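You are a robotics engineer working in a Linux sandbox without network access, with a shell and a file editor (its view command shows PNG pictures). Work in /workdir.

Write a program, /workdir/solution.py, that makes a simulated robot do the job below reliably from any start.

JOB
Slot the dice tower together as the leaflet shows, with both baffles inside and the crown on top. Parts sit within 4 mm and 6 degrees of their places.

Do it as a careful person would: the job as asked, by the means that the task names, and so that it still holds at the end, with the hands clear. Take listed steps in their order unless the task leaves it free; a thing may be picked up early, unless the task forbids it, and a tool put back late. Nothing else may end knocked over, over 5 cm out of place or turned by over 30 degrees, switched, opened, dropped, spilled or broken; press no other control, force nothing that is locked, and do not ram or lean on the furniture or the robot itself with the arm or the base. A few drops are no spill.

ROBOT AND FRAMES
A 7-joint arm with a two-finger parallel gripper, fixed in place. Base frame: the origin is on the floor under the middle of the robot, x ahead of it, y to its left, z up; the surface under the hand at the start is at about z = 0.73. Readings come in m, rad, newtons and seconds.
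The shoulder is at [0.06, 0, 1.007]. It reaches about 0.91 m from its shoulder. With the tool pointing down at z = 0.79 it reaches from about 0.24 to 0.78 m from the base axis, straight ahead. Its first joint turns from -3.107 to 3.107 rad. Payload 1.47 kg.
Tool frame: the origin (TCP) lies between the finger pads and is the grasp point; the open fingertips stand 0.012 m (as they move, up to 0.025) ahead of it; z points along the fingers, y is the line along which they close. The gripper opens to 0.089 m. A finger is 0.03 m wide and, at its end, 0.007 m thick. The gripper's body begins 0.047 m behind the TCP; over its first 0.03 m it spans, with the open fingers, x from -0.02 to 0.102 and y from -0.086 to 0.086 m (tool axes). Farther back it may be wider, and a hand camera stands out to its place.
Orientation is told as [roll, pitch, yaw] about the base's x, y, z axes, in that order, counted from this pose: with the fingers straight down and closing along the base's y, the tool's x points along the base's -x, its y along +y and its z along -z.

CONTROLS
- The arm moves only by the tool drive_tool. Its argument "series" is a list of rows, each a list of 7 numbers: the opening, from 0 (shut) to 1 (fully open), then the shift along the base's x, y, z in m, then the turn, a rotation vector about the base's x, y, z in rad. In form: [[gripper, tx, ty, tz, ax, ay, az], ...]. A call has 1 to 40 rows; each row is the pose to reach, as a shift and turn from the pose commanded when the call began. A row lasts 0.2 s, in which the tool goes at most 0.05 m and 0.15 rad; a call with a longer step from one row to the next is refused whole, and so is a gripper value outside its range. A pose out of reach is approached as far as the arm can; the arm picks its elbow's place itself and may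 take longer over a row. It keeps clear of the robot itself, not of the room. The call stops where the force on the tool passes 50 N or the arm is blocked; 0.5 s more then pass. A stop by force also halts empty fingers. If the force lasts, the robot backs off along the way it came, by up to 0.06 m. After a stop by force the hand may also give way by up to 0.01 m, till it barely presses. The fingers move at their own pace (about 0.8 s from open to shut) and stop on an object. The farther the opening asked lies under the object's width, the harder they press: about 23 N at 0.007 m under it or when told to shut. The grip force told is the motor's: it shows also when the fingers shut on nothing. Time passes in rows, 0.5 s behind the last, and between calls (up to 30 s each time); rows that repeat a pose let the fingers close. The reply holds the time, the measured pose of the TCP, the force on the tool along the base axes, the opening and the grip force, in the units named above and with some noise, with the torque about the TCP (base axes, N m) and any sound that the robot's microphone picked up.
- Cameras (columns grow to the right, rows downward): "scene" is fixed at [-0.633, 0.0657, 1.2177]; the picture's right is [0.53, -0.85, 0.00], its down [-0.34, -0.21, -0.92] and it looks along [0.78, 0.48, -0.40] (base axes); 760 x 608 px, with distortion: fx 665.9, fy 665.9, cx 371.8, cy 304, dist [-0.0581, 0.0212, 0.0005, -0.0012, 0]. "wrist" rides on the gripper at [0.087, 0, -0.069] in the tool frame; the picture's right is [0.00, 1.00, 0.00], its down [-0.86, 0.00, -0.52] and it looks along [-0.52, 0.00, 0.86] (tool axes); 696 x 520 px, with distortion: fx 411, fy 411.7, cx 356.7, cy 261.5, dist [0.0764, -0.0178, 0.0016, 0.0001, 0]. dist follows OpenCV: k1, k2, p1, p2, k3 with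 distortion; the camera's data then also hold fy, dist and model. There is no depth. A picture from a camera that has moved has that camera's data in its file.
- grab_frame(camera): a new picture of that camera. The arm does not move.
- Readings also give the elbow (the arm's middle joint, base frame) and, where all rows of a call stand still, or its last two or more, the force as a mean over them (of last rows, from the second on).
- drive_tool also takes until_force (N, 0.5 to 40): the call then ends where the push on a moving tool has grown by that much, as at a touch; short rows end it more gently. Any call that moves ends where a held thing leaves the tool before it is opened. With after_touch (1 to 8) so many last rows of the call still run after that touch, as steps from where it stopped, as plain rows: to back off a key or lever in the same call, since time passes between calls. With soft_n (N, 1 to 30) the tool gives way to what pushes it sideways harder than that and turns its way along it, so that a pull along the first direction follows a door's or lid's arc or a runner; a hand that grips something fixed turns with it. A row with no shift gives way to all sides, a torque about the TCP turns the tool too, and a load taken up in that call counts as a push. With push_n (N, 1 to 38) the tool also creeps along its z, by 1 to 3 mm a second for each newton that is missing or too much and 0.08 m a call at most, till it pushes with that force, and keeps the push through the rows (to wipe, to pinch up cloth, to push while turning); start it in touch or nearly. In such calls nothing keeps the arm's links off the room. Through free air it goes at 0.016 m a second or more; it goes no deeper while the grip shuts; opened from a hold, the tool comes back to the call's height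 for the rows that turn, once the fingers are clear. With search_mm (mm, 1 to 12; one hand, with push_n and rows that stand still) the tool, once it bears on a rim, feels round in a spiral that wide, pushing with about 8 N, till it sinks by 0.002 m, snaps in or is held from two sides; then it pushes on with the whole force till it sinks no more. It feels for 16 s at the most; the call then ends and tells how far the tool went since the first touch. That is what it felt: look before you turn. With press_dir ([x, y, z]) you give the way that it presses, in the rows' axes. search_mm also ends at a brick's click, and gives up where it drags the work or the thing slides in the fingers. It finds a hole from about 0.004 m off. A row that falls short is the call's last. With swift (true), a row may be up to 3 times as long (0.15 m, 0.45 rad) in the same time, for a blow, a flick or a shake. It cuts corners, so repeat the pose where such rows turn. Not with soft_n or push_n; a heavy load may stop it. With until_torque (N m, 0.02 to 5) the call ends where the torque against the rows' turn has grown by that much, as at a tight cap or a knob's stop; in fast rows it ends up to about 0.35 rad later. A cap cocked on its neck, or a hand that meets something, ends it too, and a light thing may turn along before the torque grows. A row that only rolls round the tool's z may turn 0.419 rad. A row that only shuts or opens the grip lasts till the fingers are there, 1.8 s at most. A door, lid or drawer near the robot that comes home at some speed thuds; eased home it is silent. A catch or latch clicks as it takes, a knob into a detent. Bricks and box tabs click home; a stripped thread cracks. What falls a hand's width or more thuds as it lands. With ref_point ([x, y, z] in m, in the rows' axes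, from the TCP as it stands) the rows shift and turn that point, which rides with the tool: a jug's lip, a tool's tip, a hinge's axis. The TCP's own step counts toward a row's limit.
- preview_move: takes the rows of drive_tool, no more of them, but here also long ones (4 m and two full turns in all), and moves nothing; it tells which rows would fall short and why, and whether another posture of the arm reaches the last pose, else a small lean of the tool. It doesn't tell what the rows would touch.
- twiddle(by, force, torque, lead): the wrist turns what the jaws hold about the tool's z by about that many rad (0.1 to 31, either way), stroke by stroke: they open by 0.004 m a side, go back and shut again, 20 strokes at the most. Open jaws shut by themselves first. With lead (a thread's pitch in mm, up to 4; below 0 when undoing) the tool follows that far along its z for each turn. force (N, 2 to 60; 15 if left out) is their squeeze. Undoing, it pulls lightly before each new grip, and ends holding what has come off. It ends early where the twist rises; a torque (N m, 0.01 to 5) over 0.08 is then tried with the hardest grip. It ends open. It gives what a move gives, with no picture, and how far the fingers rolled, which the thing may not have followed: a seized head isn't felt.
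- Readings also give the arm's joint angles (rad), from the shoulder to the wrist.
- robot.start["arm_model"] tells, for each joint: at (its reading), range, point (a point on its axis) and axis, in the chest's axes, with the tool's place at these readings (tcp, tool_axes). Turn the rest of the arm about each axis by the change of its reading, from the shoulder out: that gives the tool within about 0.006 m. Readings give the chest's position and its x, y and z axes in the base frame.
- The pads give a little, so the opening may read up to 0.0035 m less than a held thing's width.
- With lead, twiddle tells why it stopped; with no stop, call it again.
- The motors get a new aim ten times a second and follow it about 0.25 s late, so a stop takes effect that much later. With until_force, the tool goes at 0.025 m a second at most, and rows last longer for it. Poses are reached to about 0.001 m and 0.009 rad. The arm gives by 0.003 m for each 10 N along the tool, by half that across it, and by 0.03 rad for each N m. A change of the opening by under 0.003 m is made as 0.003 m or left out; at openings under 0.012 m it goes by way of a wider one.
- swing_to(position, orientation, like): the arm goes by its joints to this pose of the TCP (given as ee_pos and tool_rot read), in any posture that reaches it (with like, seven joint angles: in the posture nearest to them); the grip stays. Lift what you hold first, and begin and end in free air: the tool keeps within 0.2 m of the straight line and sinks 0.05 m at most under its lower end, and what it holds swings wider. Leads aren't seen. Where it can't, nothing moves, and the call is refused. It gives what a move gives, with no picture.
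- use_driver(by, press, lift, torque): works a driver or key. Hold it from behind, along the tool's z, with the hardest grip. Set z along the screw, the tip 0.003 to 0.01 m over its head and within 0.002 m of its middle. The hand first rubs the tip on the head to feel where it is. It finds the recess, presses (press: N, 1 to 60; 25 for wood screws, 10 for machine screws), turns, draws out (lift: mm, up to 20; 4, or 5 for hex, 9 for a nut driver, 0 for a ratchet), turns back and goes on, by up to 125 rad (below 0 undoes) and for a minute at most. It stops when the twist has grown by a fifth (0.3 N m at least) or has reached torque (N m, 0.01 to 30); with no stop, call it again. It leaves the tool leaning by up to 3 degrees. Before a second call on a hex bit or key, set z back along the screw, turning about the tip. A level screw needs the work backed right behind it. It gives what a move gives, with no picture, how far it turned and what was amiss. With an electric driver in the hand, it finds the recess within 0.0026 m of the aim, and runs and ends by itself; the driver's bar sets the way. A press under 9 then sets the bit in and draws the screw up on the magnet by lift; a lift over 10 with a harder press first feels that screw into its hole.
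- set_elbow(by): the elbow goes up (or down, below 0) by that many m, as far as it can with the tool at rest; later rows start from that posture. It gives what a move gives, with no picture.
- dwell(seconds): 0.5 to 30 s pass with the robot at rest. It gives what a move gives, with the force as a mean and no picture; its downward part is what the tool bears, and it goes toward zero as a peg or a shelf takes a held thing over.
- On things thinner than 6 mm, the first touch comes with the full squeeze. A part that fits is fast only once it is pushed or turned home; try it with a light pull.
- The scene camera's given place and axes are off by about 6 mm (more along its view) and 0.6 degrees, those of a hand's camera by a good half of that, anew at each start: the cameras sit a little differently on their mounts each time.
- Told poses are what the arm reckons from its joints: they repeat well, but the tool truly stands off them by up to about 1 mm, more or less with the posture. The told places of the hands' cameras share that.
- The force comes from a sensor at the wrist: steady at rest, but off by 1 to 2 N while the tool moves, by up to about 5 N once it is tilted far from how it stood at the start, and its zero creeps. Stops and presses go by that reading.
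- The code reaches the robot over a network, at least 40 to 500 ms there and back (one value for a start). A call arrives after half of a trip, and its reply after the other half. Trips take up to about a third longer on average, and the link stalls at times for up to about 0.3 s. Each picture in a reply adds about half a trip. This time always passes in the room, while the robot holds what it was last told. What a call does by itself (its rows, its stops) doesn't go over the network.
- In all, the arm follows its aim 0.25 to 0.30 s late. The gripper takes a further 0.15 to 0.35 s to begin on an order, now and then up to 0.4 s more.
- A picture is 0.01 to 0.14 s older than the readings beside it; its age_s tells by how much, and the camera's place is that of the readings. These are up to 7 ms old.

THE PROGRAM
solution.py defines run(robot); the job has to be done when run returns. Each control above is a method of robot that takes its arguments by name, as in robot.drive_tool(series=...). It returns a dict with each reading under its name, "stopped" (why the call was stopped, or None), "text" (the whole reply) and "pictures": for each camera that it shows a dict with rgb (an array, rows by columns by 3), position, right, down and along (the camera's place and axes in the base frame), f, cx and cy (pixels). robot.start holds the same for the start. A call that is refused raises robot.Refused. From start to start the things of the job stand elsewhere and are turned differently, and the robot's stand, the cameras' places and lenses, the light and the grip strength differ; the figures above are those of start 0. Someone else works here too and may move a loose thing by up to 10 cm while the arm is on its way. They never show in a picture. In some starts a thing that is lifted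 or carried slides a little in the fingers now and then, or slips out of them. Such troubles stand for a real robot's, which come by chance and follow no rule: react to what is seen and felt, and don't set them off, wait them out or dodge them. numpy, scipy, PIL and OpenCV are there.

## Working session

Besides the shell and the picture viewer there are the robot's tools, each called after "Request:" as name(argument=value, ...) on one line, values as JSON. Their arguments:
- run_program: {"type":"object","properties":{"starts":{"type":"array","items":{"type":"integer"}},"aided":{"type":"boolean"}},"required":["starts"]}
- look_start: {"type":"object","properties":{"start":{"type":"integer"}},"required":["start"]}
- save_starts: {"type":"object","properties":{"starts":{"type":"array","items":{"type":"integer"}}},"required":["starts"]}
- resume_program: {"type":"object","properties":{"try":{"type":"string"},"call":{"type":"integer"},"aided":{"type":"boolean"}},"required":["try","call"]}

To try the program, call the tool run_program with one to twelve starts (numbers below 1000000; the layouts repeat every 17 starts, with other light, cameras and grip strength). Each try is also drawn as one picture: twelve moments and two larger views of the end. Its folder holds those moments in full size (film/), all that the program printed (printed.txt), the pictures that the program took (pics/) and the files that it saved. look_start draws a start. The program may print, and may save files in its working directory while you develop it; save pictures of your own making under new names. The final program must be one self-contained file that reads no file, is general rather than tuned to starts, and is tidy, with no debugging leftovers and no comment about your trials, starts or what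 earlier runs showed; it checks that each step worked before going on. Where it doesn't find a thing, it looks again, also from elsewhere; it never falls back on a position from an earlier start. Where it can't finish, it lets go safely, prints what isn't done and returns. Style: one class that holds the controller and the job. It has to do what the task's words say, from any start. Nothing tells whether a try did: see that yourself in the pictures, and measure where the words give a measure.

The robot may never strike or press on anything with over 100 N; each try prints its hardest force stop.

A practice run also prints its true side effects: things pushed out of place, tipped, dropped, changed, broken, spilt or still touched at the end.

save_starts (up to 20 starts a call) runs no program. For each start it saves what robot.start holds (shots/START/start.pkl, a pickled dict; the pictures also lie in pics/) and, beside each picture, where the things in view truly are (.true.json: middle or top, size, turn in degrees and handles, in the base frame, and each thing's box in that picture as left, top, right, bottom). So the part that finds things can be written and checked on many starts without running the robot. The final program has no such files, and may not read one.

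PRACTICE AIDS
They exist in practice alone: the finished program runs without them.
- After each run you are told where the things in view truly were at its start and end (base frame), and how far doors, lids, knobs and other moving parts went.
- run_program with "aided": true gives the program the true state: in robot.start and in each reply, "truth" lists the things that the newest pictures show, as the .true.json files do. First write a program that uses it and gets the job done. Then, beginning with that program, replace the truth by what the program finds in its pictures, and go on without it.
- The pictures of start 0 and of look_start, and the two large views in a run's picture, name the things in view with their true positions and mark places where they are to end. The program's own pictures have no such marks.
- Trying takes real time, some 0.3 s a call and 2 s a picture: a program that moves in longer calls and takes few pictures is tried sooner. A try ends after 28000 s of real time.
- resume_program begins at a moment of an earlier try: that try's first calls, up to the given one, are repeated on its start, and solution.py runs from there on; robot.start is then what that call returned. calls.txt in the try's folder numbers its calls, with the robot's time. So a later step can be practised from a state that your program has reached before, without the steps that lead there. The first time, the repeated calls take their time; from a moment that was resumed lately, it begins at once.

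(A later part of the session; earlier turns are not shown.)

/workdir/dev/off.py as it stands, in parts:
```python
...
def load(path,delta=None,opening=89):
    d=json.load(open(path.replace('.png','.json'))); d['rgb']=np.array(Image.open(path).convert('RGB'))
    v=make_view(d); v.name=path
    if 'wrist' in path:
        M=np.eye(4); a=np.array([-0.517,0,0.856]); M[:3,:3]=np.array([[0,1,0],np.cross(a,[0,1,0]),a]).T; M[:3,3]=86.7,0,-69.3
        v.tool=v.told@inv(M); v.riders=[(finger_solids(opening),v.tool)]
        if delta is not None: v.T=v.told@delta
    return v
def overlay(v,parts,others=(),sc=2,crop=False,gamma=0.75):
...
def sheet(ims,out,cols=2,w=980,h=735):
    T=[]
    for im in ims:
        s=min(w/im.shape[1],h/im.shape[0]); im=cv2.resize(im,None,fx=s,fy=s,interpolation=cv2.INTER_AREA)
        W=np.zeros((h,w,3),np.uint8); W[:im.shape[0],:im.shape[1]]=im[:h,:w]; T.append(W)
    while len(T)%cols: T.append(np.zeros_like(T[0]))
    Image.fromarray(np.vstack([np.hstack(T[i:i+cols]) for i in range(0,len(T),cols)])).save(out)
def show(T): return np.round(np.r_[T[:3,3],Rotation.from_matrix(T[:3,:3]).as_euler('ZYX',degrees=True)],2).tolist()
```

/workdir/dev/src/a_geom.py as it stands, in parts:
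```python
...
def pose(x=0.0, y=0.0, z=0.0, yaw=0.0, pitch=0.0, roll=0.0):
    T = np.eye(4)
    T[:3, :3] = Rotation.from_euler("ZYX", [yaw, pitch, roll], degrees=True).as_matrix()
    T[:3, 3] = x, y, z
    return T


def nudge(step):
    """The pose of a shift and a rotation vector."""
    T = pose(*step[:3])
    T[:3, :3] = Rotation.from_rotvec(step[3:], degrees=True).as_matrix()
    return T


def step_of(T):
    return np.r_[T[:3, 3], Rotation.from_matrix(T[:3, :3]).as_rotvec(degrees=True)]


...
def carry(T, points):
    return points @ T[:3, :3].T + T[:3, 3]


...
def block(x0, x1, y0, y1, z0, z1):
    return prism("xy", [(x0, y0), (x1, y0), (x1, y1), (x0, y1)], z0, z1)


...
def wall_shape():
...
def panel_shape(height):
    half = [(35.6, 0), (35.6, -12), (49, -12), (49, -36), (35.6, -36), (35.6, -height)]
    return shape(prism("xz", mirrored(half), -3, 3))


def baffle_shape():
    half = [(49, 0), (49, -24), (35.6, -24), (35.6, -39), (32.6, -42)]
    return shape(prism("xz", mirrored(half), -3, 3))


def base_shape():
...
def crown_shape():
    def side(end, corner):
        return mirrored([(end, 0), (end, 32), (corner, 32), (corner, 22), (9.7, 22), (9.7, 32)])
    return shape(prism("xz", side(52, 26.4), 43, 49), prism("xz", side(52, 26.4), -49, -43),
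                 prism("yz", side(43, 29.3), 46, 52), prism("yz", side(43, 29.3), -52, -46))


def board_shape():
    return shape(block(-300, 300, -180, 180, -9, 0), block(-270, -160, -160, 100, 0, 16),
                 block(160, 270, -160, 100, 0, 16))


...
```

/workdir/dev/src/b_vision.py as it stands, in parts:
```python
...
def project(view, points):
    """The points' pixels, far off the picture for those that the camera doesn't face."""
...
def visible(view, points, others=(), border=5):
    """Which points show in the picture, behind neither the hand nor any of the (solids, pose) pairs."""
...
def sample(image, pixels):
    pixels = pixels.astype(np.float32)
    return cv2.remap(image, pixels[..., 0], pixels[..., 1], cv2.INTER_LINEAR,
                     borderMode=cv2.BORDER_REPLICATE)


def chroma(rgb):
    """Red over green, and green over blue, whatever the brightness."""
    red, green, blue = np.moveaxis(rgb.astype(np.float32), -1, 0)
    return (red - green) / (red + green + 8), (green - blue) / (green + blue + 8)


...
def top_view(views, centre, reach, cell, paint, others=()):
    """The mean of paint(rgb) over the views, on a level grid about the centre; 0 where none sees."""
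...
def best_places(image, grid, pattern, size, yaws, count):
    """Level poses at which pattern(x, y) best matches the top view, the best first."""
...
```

View /workdir/pics/a.png

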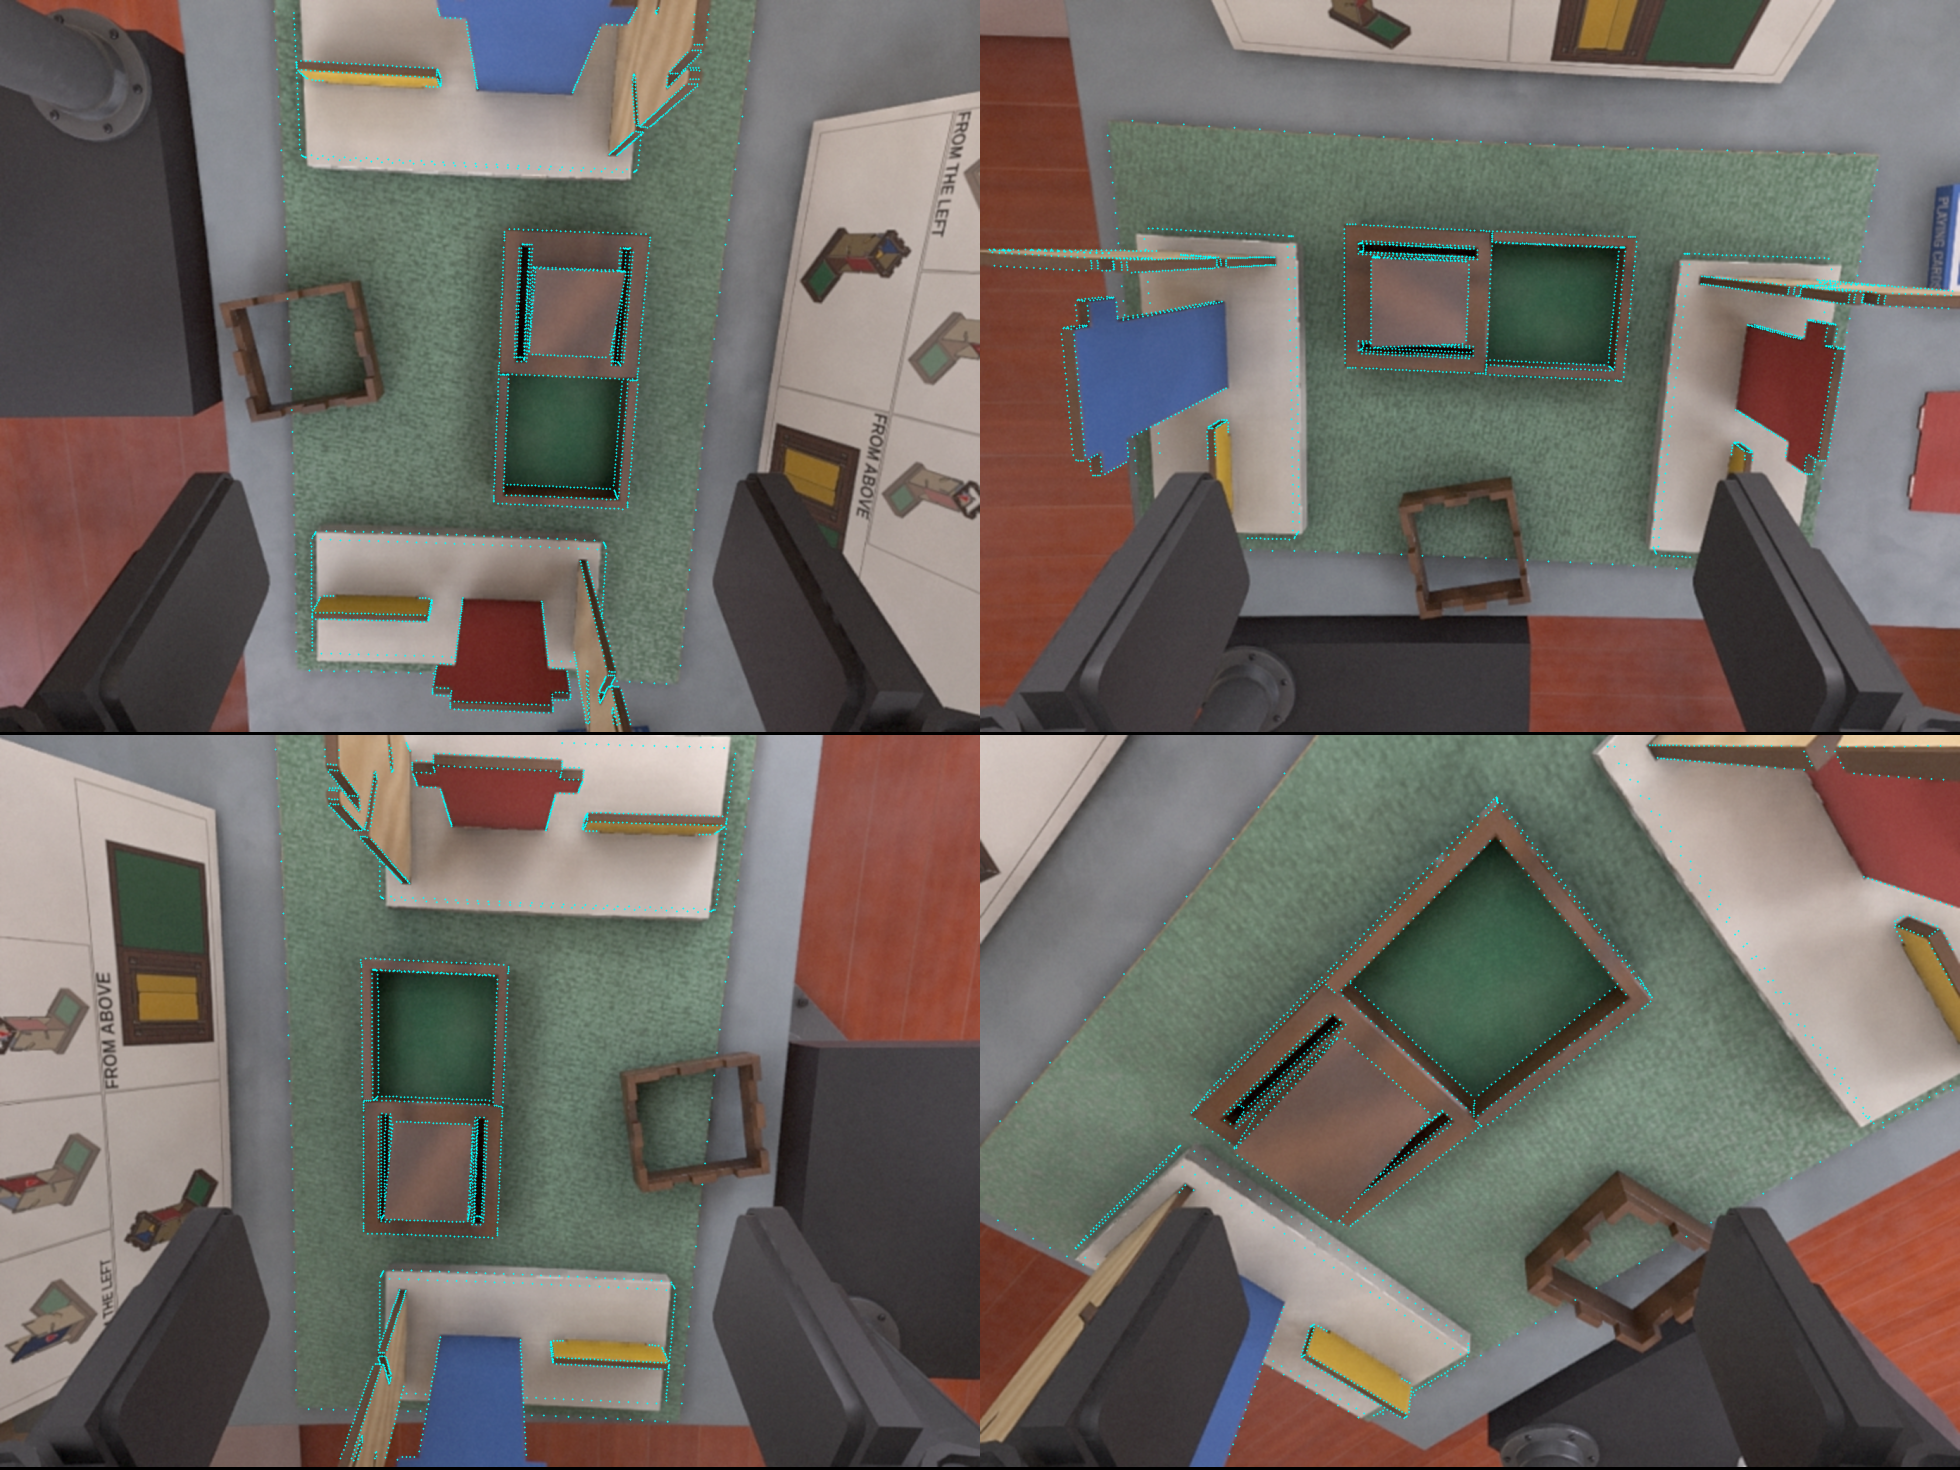

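```bash
cd /workdir; python3 - <<'E'
s=open('dev/src/a_geom.py').read()
s=s.replace("block(-270, -160, -160, 100, 0, 16)","block(-275, -155, -155, 95, 0, 16)").replace("block(160, 270, -160, 100, 0, 16)","block(155, 275, -155, 95, 0, 16)")
open('dev/src/a_geom.py','w').write(s)
E
cat > dev/t2.py <<'E'
exec(open('/workdir/dev/off.py').read())
B=board_shape(); BS=base_shape(); CR=crown_shape(); W=wall_shape(); BA=baffle_shape(); PB=panel_shape(187); PR=panel_shape(135)
d=np.load('runs/005_start11/delta.npy'); d=nudge(d*[1e3,1e3,1e3,57.3,57.3,57.3])
ims=[]
for f,ns,H in ((PR,(26,28,33,38),pose(0,0,-10,0,180)),(BA,(51,53,58,66),pose(0,0,3,0,180)),(W,(79,82,89,96,99),pose(0,0,-10,180,180))):
    for n in ns:
        v=load(f'runs/005_start11/pics/{n:03d}_wrist.png',d,6.5)
        for sp in ([1,.5,1,.7,.5,.5],[4,.5,4,.7,4,.5]):
            T=v.tool@H; r=fit([(f,T)],T,[v],sp); print(n,round(r.share,2),r.count,np.round(step_of(inv(T)@r.motion@T),2),end=' || ')
        print()
        if n in (33,58,89,96): ims.append(overlay(v,[(f,r.motion@T)],sc=3,crop=True))
sheet(ims,'pics/a.png',4,400,1300)
E
python3 dev/t2.py
```

```text
26 0.69 134 [ 0.38 -0.14  0.15  0.1   0.08  0.01] || 26 0.69 134 [ 0.94 -0.16  0.03  0.11  0.83 -0.01] || 
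28 0.77 132 [ 0.56 -0.19 -0.01 -0.08 -0.13 -0.02] || 28 0.78 134 [ 0.93 -0.22 -0.57 -0.07 -0.04 -0.05] || 
33 0.61 132 [ 0.21 -0.24 -0.21  0.    0.12 -0.13] || 33 0.81 131 [ 0.36 -0.28 -5.42  0.03 -0.37 -0.07] || 
38 0.51 134 [-0.04 -0.2  -0.01  0.14  0.33 -0.06] || 38 0.57 138 [-0.33 -0.05 -5.07  0.03  0.17 -0.01] || 
51 0.66 76 [ 0.08 -0.32  0.05 -0.08 -0.17 -0.15] || 51 0.71 75 [ 1.51 -0.7  -3.52 -0.11  0.43  0.07] || 
53 0.68 88 [ 0.12 -0.17  0.01 -0.1  -0.22  0.01] || 53 0.67 88 [ 0.23 -0.18 -0.23 -0.14 -0.47  0.02] || 
58 0.64 86 [ 0.12 -0.25  0.14 -0.07 -0.07 -0.08] || 58 0.64 86 [ 0.18 -0.27 -0.14 -0.08 -0.39 -0.07] || 
66 0.8 76 [ 0.16 -0.47 -0.03 -0.06 -0.16 -0.28] || 66 0.83 76 [ 0.31 -0.49 -0.44 -0.05 -0.57 -0.29] || 
79 0.74 369 [-0.12  0.56  0.4  -0.46 -0.34 -0.33] || 79 0.67 192 [ 0.5   0.29  0.49 -0.37 -1.48 -0.2 ] || 
82 0.86 186 [-0.58  0.31  0.05 -0.09 -0.07 -0.03] || 82 0.86 190 [-0.69  0.32 -0.1  -0.1  -0.09 -0.03] || 
89 0.86 184 [-0.66  0.35  0.07 -0.07  0.04 -0.07] || 89 0.84 190 [-0.84  0.36 -0.16 -0.08  0.   -0.08] || 
96 0.72 206 [ 0.43  0.21 -0.31 -0.02  0.21 -0.09] || 96 0.82 200 [ 0.1   0.25 -2.75 -0.03  0.24 -0.08] || 
99 0.79 202 [ 1.1   0.23 -0.62 -0.21  0.41 -0.21] || 99 0.75 206 [ 1.11  0.2  -1.12 -0.21  0.45 -0.15] || 
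```

View /workdir/pics/a.png

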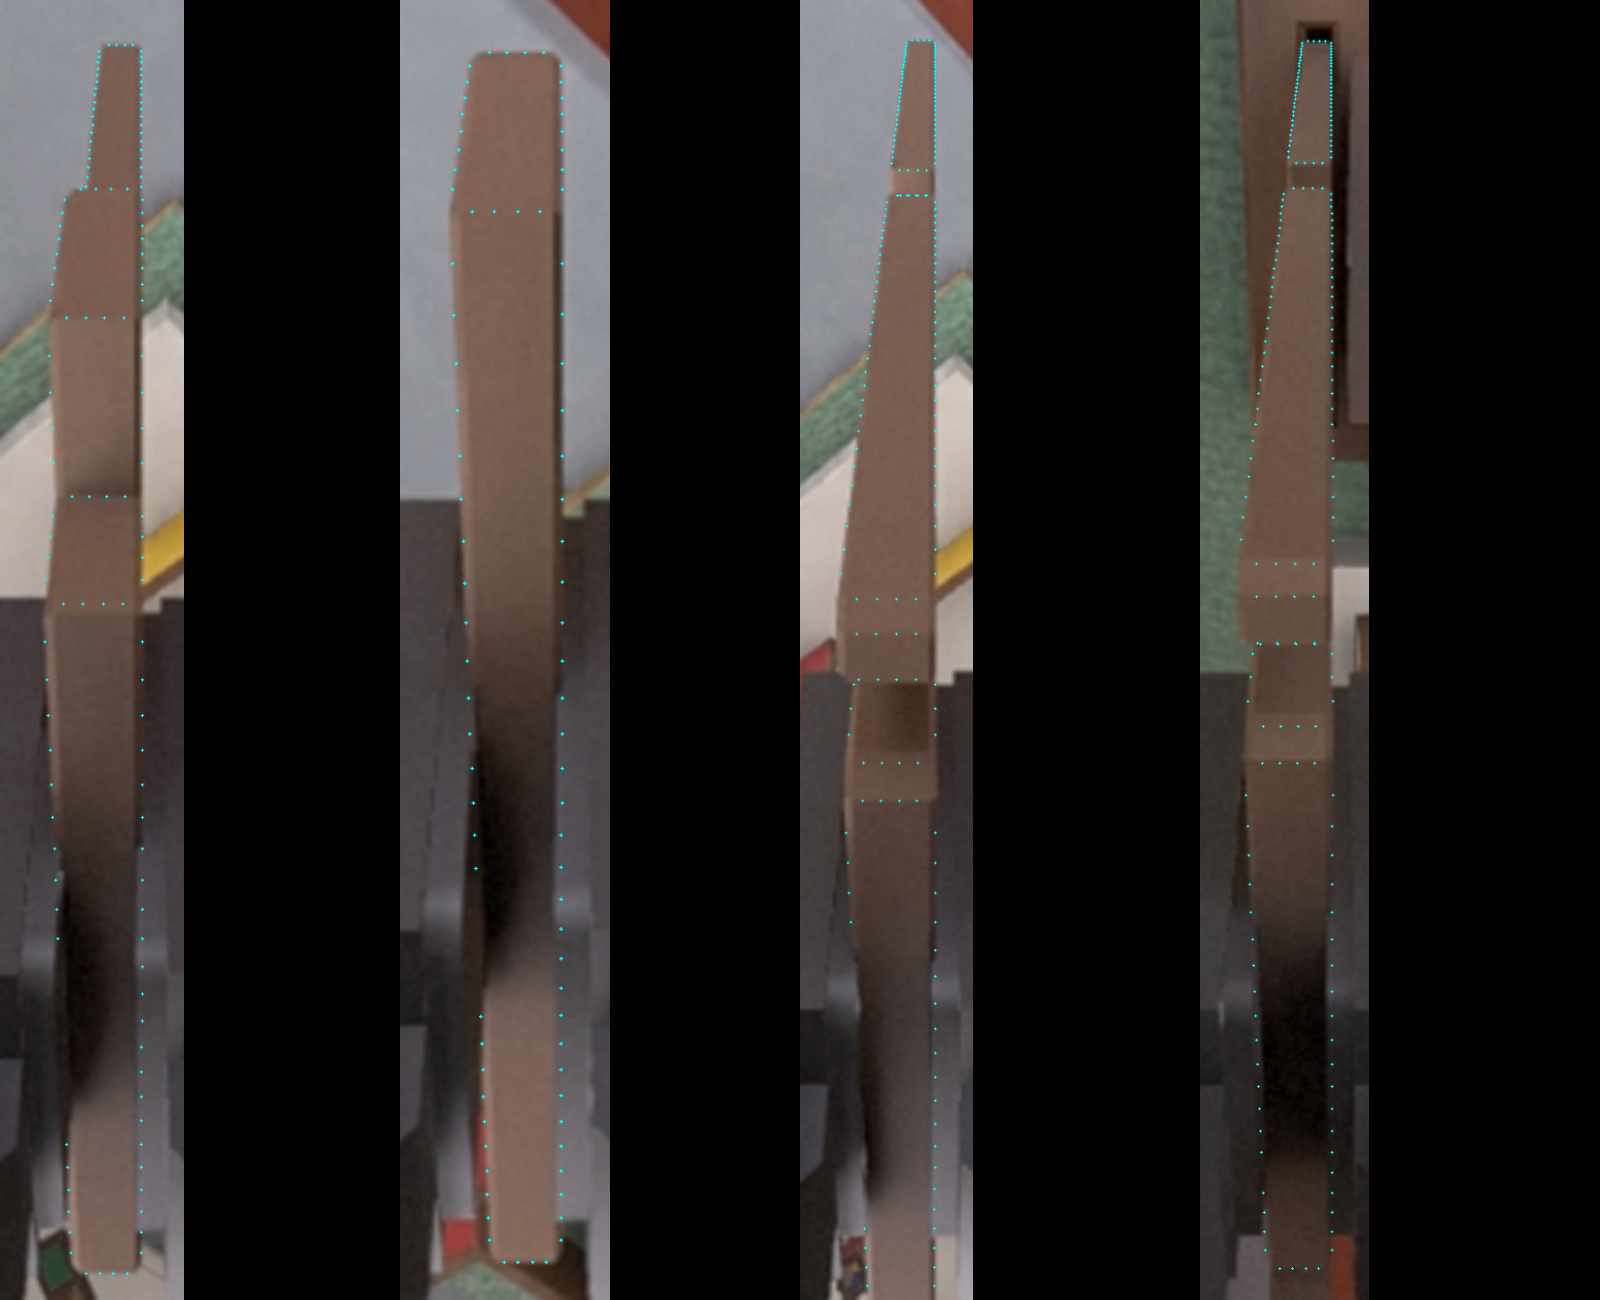

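```bash
cd /workdir; cat > dev/t3.py <<'E'
exec(open('/workdir/dev/off.py').read())
def greenness(rgb):
    a,b=chroma(rgb); return np.clip((b-a-0.07)/0.04,-1,1)*(np.abs(a+b)<0.3)*(rgb.max(-1)>20)
for n in range(17):
    V=[load(f'shots/{n}/pics/000_{c}.png') for c in('scene','wrist')]
    tr=[t for c in('scene','wrist') for t in json.load(open(f'shots/{n}/pics/000_{c}.true.json'))['things'] if 'felt' in t['name']][0]
    T=pose(tr['centre'][0]*1e3,tr['centre'][1]*1e3,739,tr['yaw'])
    out=[]
    for v in V:
        P=carry(T,np.array([[x,y,0] for x in range(-140,141,20) for y in range(-170,171,20)],float)); P=P[visible(v,P)]
        if len(P)>20:
            c=np.median(sample(cv2.GaussianBlur(v.rgb,None,2),project(v,P[None]))[0],0); a,b=chroma(c); out.append((c.astype(int).tolist(),round(float(b-a),2),round(float(a+b),2)))
    t=time.time()
    im,grid=top_view(V,np.array([60,0,FELT]),1000,10,lambda c:greenness(c).clip(0))
    pl=best_places(im,grid,lambda x,y:(np.abs(x)<300)&(np.abs(y)<180),360,range(0,180,15),1)
    print(n,out,round(pl[0][0],2),np.round(show(inv(T)@pl[0][1])[:4]),round(time.time()-t,2))
E
python3 dev/t3.py
```

```text
0 [([86, 92, 85], 0.07, 0.0), ([80, 93, 87], 0.11, -0.04)] 0.35 [-9.  0.  0.  0.] 0.05
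1 [([60, 49, 44], -0.04, 0.15), ([62, 73, 61], 0.17, 0.01)] 0.28 [  5. -20.   0.   0.] 0.04
2 [([79, 79, 69], 0.06, 0.07), ([71, 77, 61], 0.15, 0.07)] 0.38 [12. -5.  0.  0.] 0.05
3 [([53, 53, 48], 0.05, 0.05), ([57, 72, 63], 0.17, -0.05)] 0.18 [-3.  0.  0.  0.] 0.04Traceback (most recent call last):
  File "/workdir/dev/t3.py", line 6, in <module>
    tr=[t for c in('scene','wrist') for t in json.load(open(f'shots/{n}/pics/000_{c}.true.json'))['things'] if 'felt' in t['name']][0]
       ~~~~~~~~~~~~~~~~~~~~~~~~~~~~~~~~~~~~~~~~~~~~~~~~~~~~~~~~~~~~~~~~~~~~~~~~~~~~~~~~~~~~~~~~~~~~~~~~~~~~~~~~~~~~~~~~~~~~~~~~~~~~^^^
IndexError: list index out of range
```

```bash
cd /workdir; python3 - <<'E'
s=open('dev/t3.py').read()
s=s.replace("""if 'felt' in t['name']][0]
    T=pose(tr['centre'][0]*1e3,tr['centre'][1]*1e3,739,tr['yaw'])""","""if 'felt' in t['name']]
    if tr: tr=tr[0]; T=pose(tr['centre'][0]*1e3,tr['centre'][1]*1e3,739,tr['yaw'])
    else: T=pose(60,520,739); print('no truth',end='')""")
open('dev/t3.py','w').write(s)
E
python3 dev/t3.py
```

```text
0 [([86, 92, 85], 0.07, 0.0), ([80, 93, 87], 0.11, -0.04)] 0.35 [-9.  0.  0.  0.] 0.05
1 [([60, 49, 44], -0.04, 0.15), ([62, 73, 61], 0.17, 0.01)] 0.28 [  5. -20.   0.   0.] 0.04
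2 [([79, 79, 69], 0.06, 0.07), ([71, 77, 61], 0.15, 0.07)] 0.38 [12. -5.  0.  0.] 0.04
3 [([53, 53, 48], 0.05, 0.05), ([57, 72, 63], 0.17, -0.05)] 0.18 [-3.  0.  0.  0.] 0.04
no truth4 [([112, 91, 68], 0.04, 0.24)] 0.35 [ 60. -30.   0.   0.] 0.04
no truth5 [([60, 45, 36], -0.04, 0.24), ([71, 77, 63], 0.13, 0.06)] 0.33 [20. 50.  0.  0.] 0.04
6 [([78, 72, 56], 0.07, 0.15), ([72, 80, 68], 0.12, 0.03)] 0.44 [ 8. -7.  0.  0.] 0.04
7 [([73, 67, 58], 0.02, 0.11), ([57, 69, 57], 0.17, 0.0)] 0.38 [ 14. -10.   0.   0.] 0.04
8 [([60, 50, 51], -0.09, 0.08), ([70, 76, 60], 0.15, 0.07)] 0.3 [-18.  -5.   0.   0.] 0.04
9 [([56, 55, 44], 0.09, 0.12), ([71, 67, 56], 0.06, 0.11)] 0.37 [ 0.  4.  0. -1.] 0.04
10 [([68, 61, 57], -0.02, 0.08), ([63, 64, 57], 0.06, 0.05)] 0.35 [ -1.  -1.   0. 180.] 0.04
11 [([61, 50, 42], -0.02, 0.17), ([80, 92, 77], 0.15, 0.02)] 0.34 [60. 53.  0. 62.] 0.04
12 [([82, 67, 56], -0.01, 0.18), ([77, 92, 74], 0.19, 0.02)] 0.31 [ 13. -10.   0.   3.] 0.05
no truth13 [([102, 87, 72], 0.01, 0.17)] 0.26 [-50.  80.   0.   0.] 0.04
14 [([53, 47, 40], 0.01, 0.13)] 0.15 [-10. -10.   0. 170.] 0.04
15 [([94, 59, 49], -0.12, 0.3), ([82, 82, 70], 0.08, 0.08)] 0.29 [-16.   5.   0.   1.] 0.04
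16 [([89, 61, 48], -0.06, 0.28)] 0.33 [-3.  4.  0.  0.] 0.04
```

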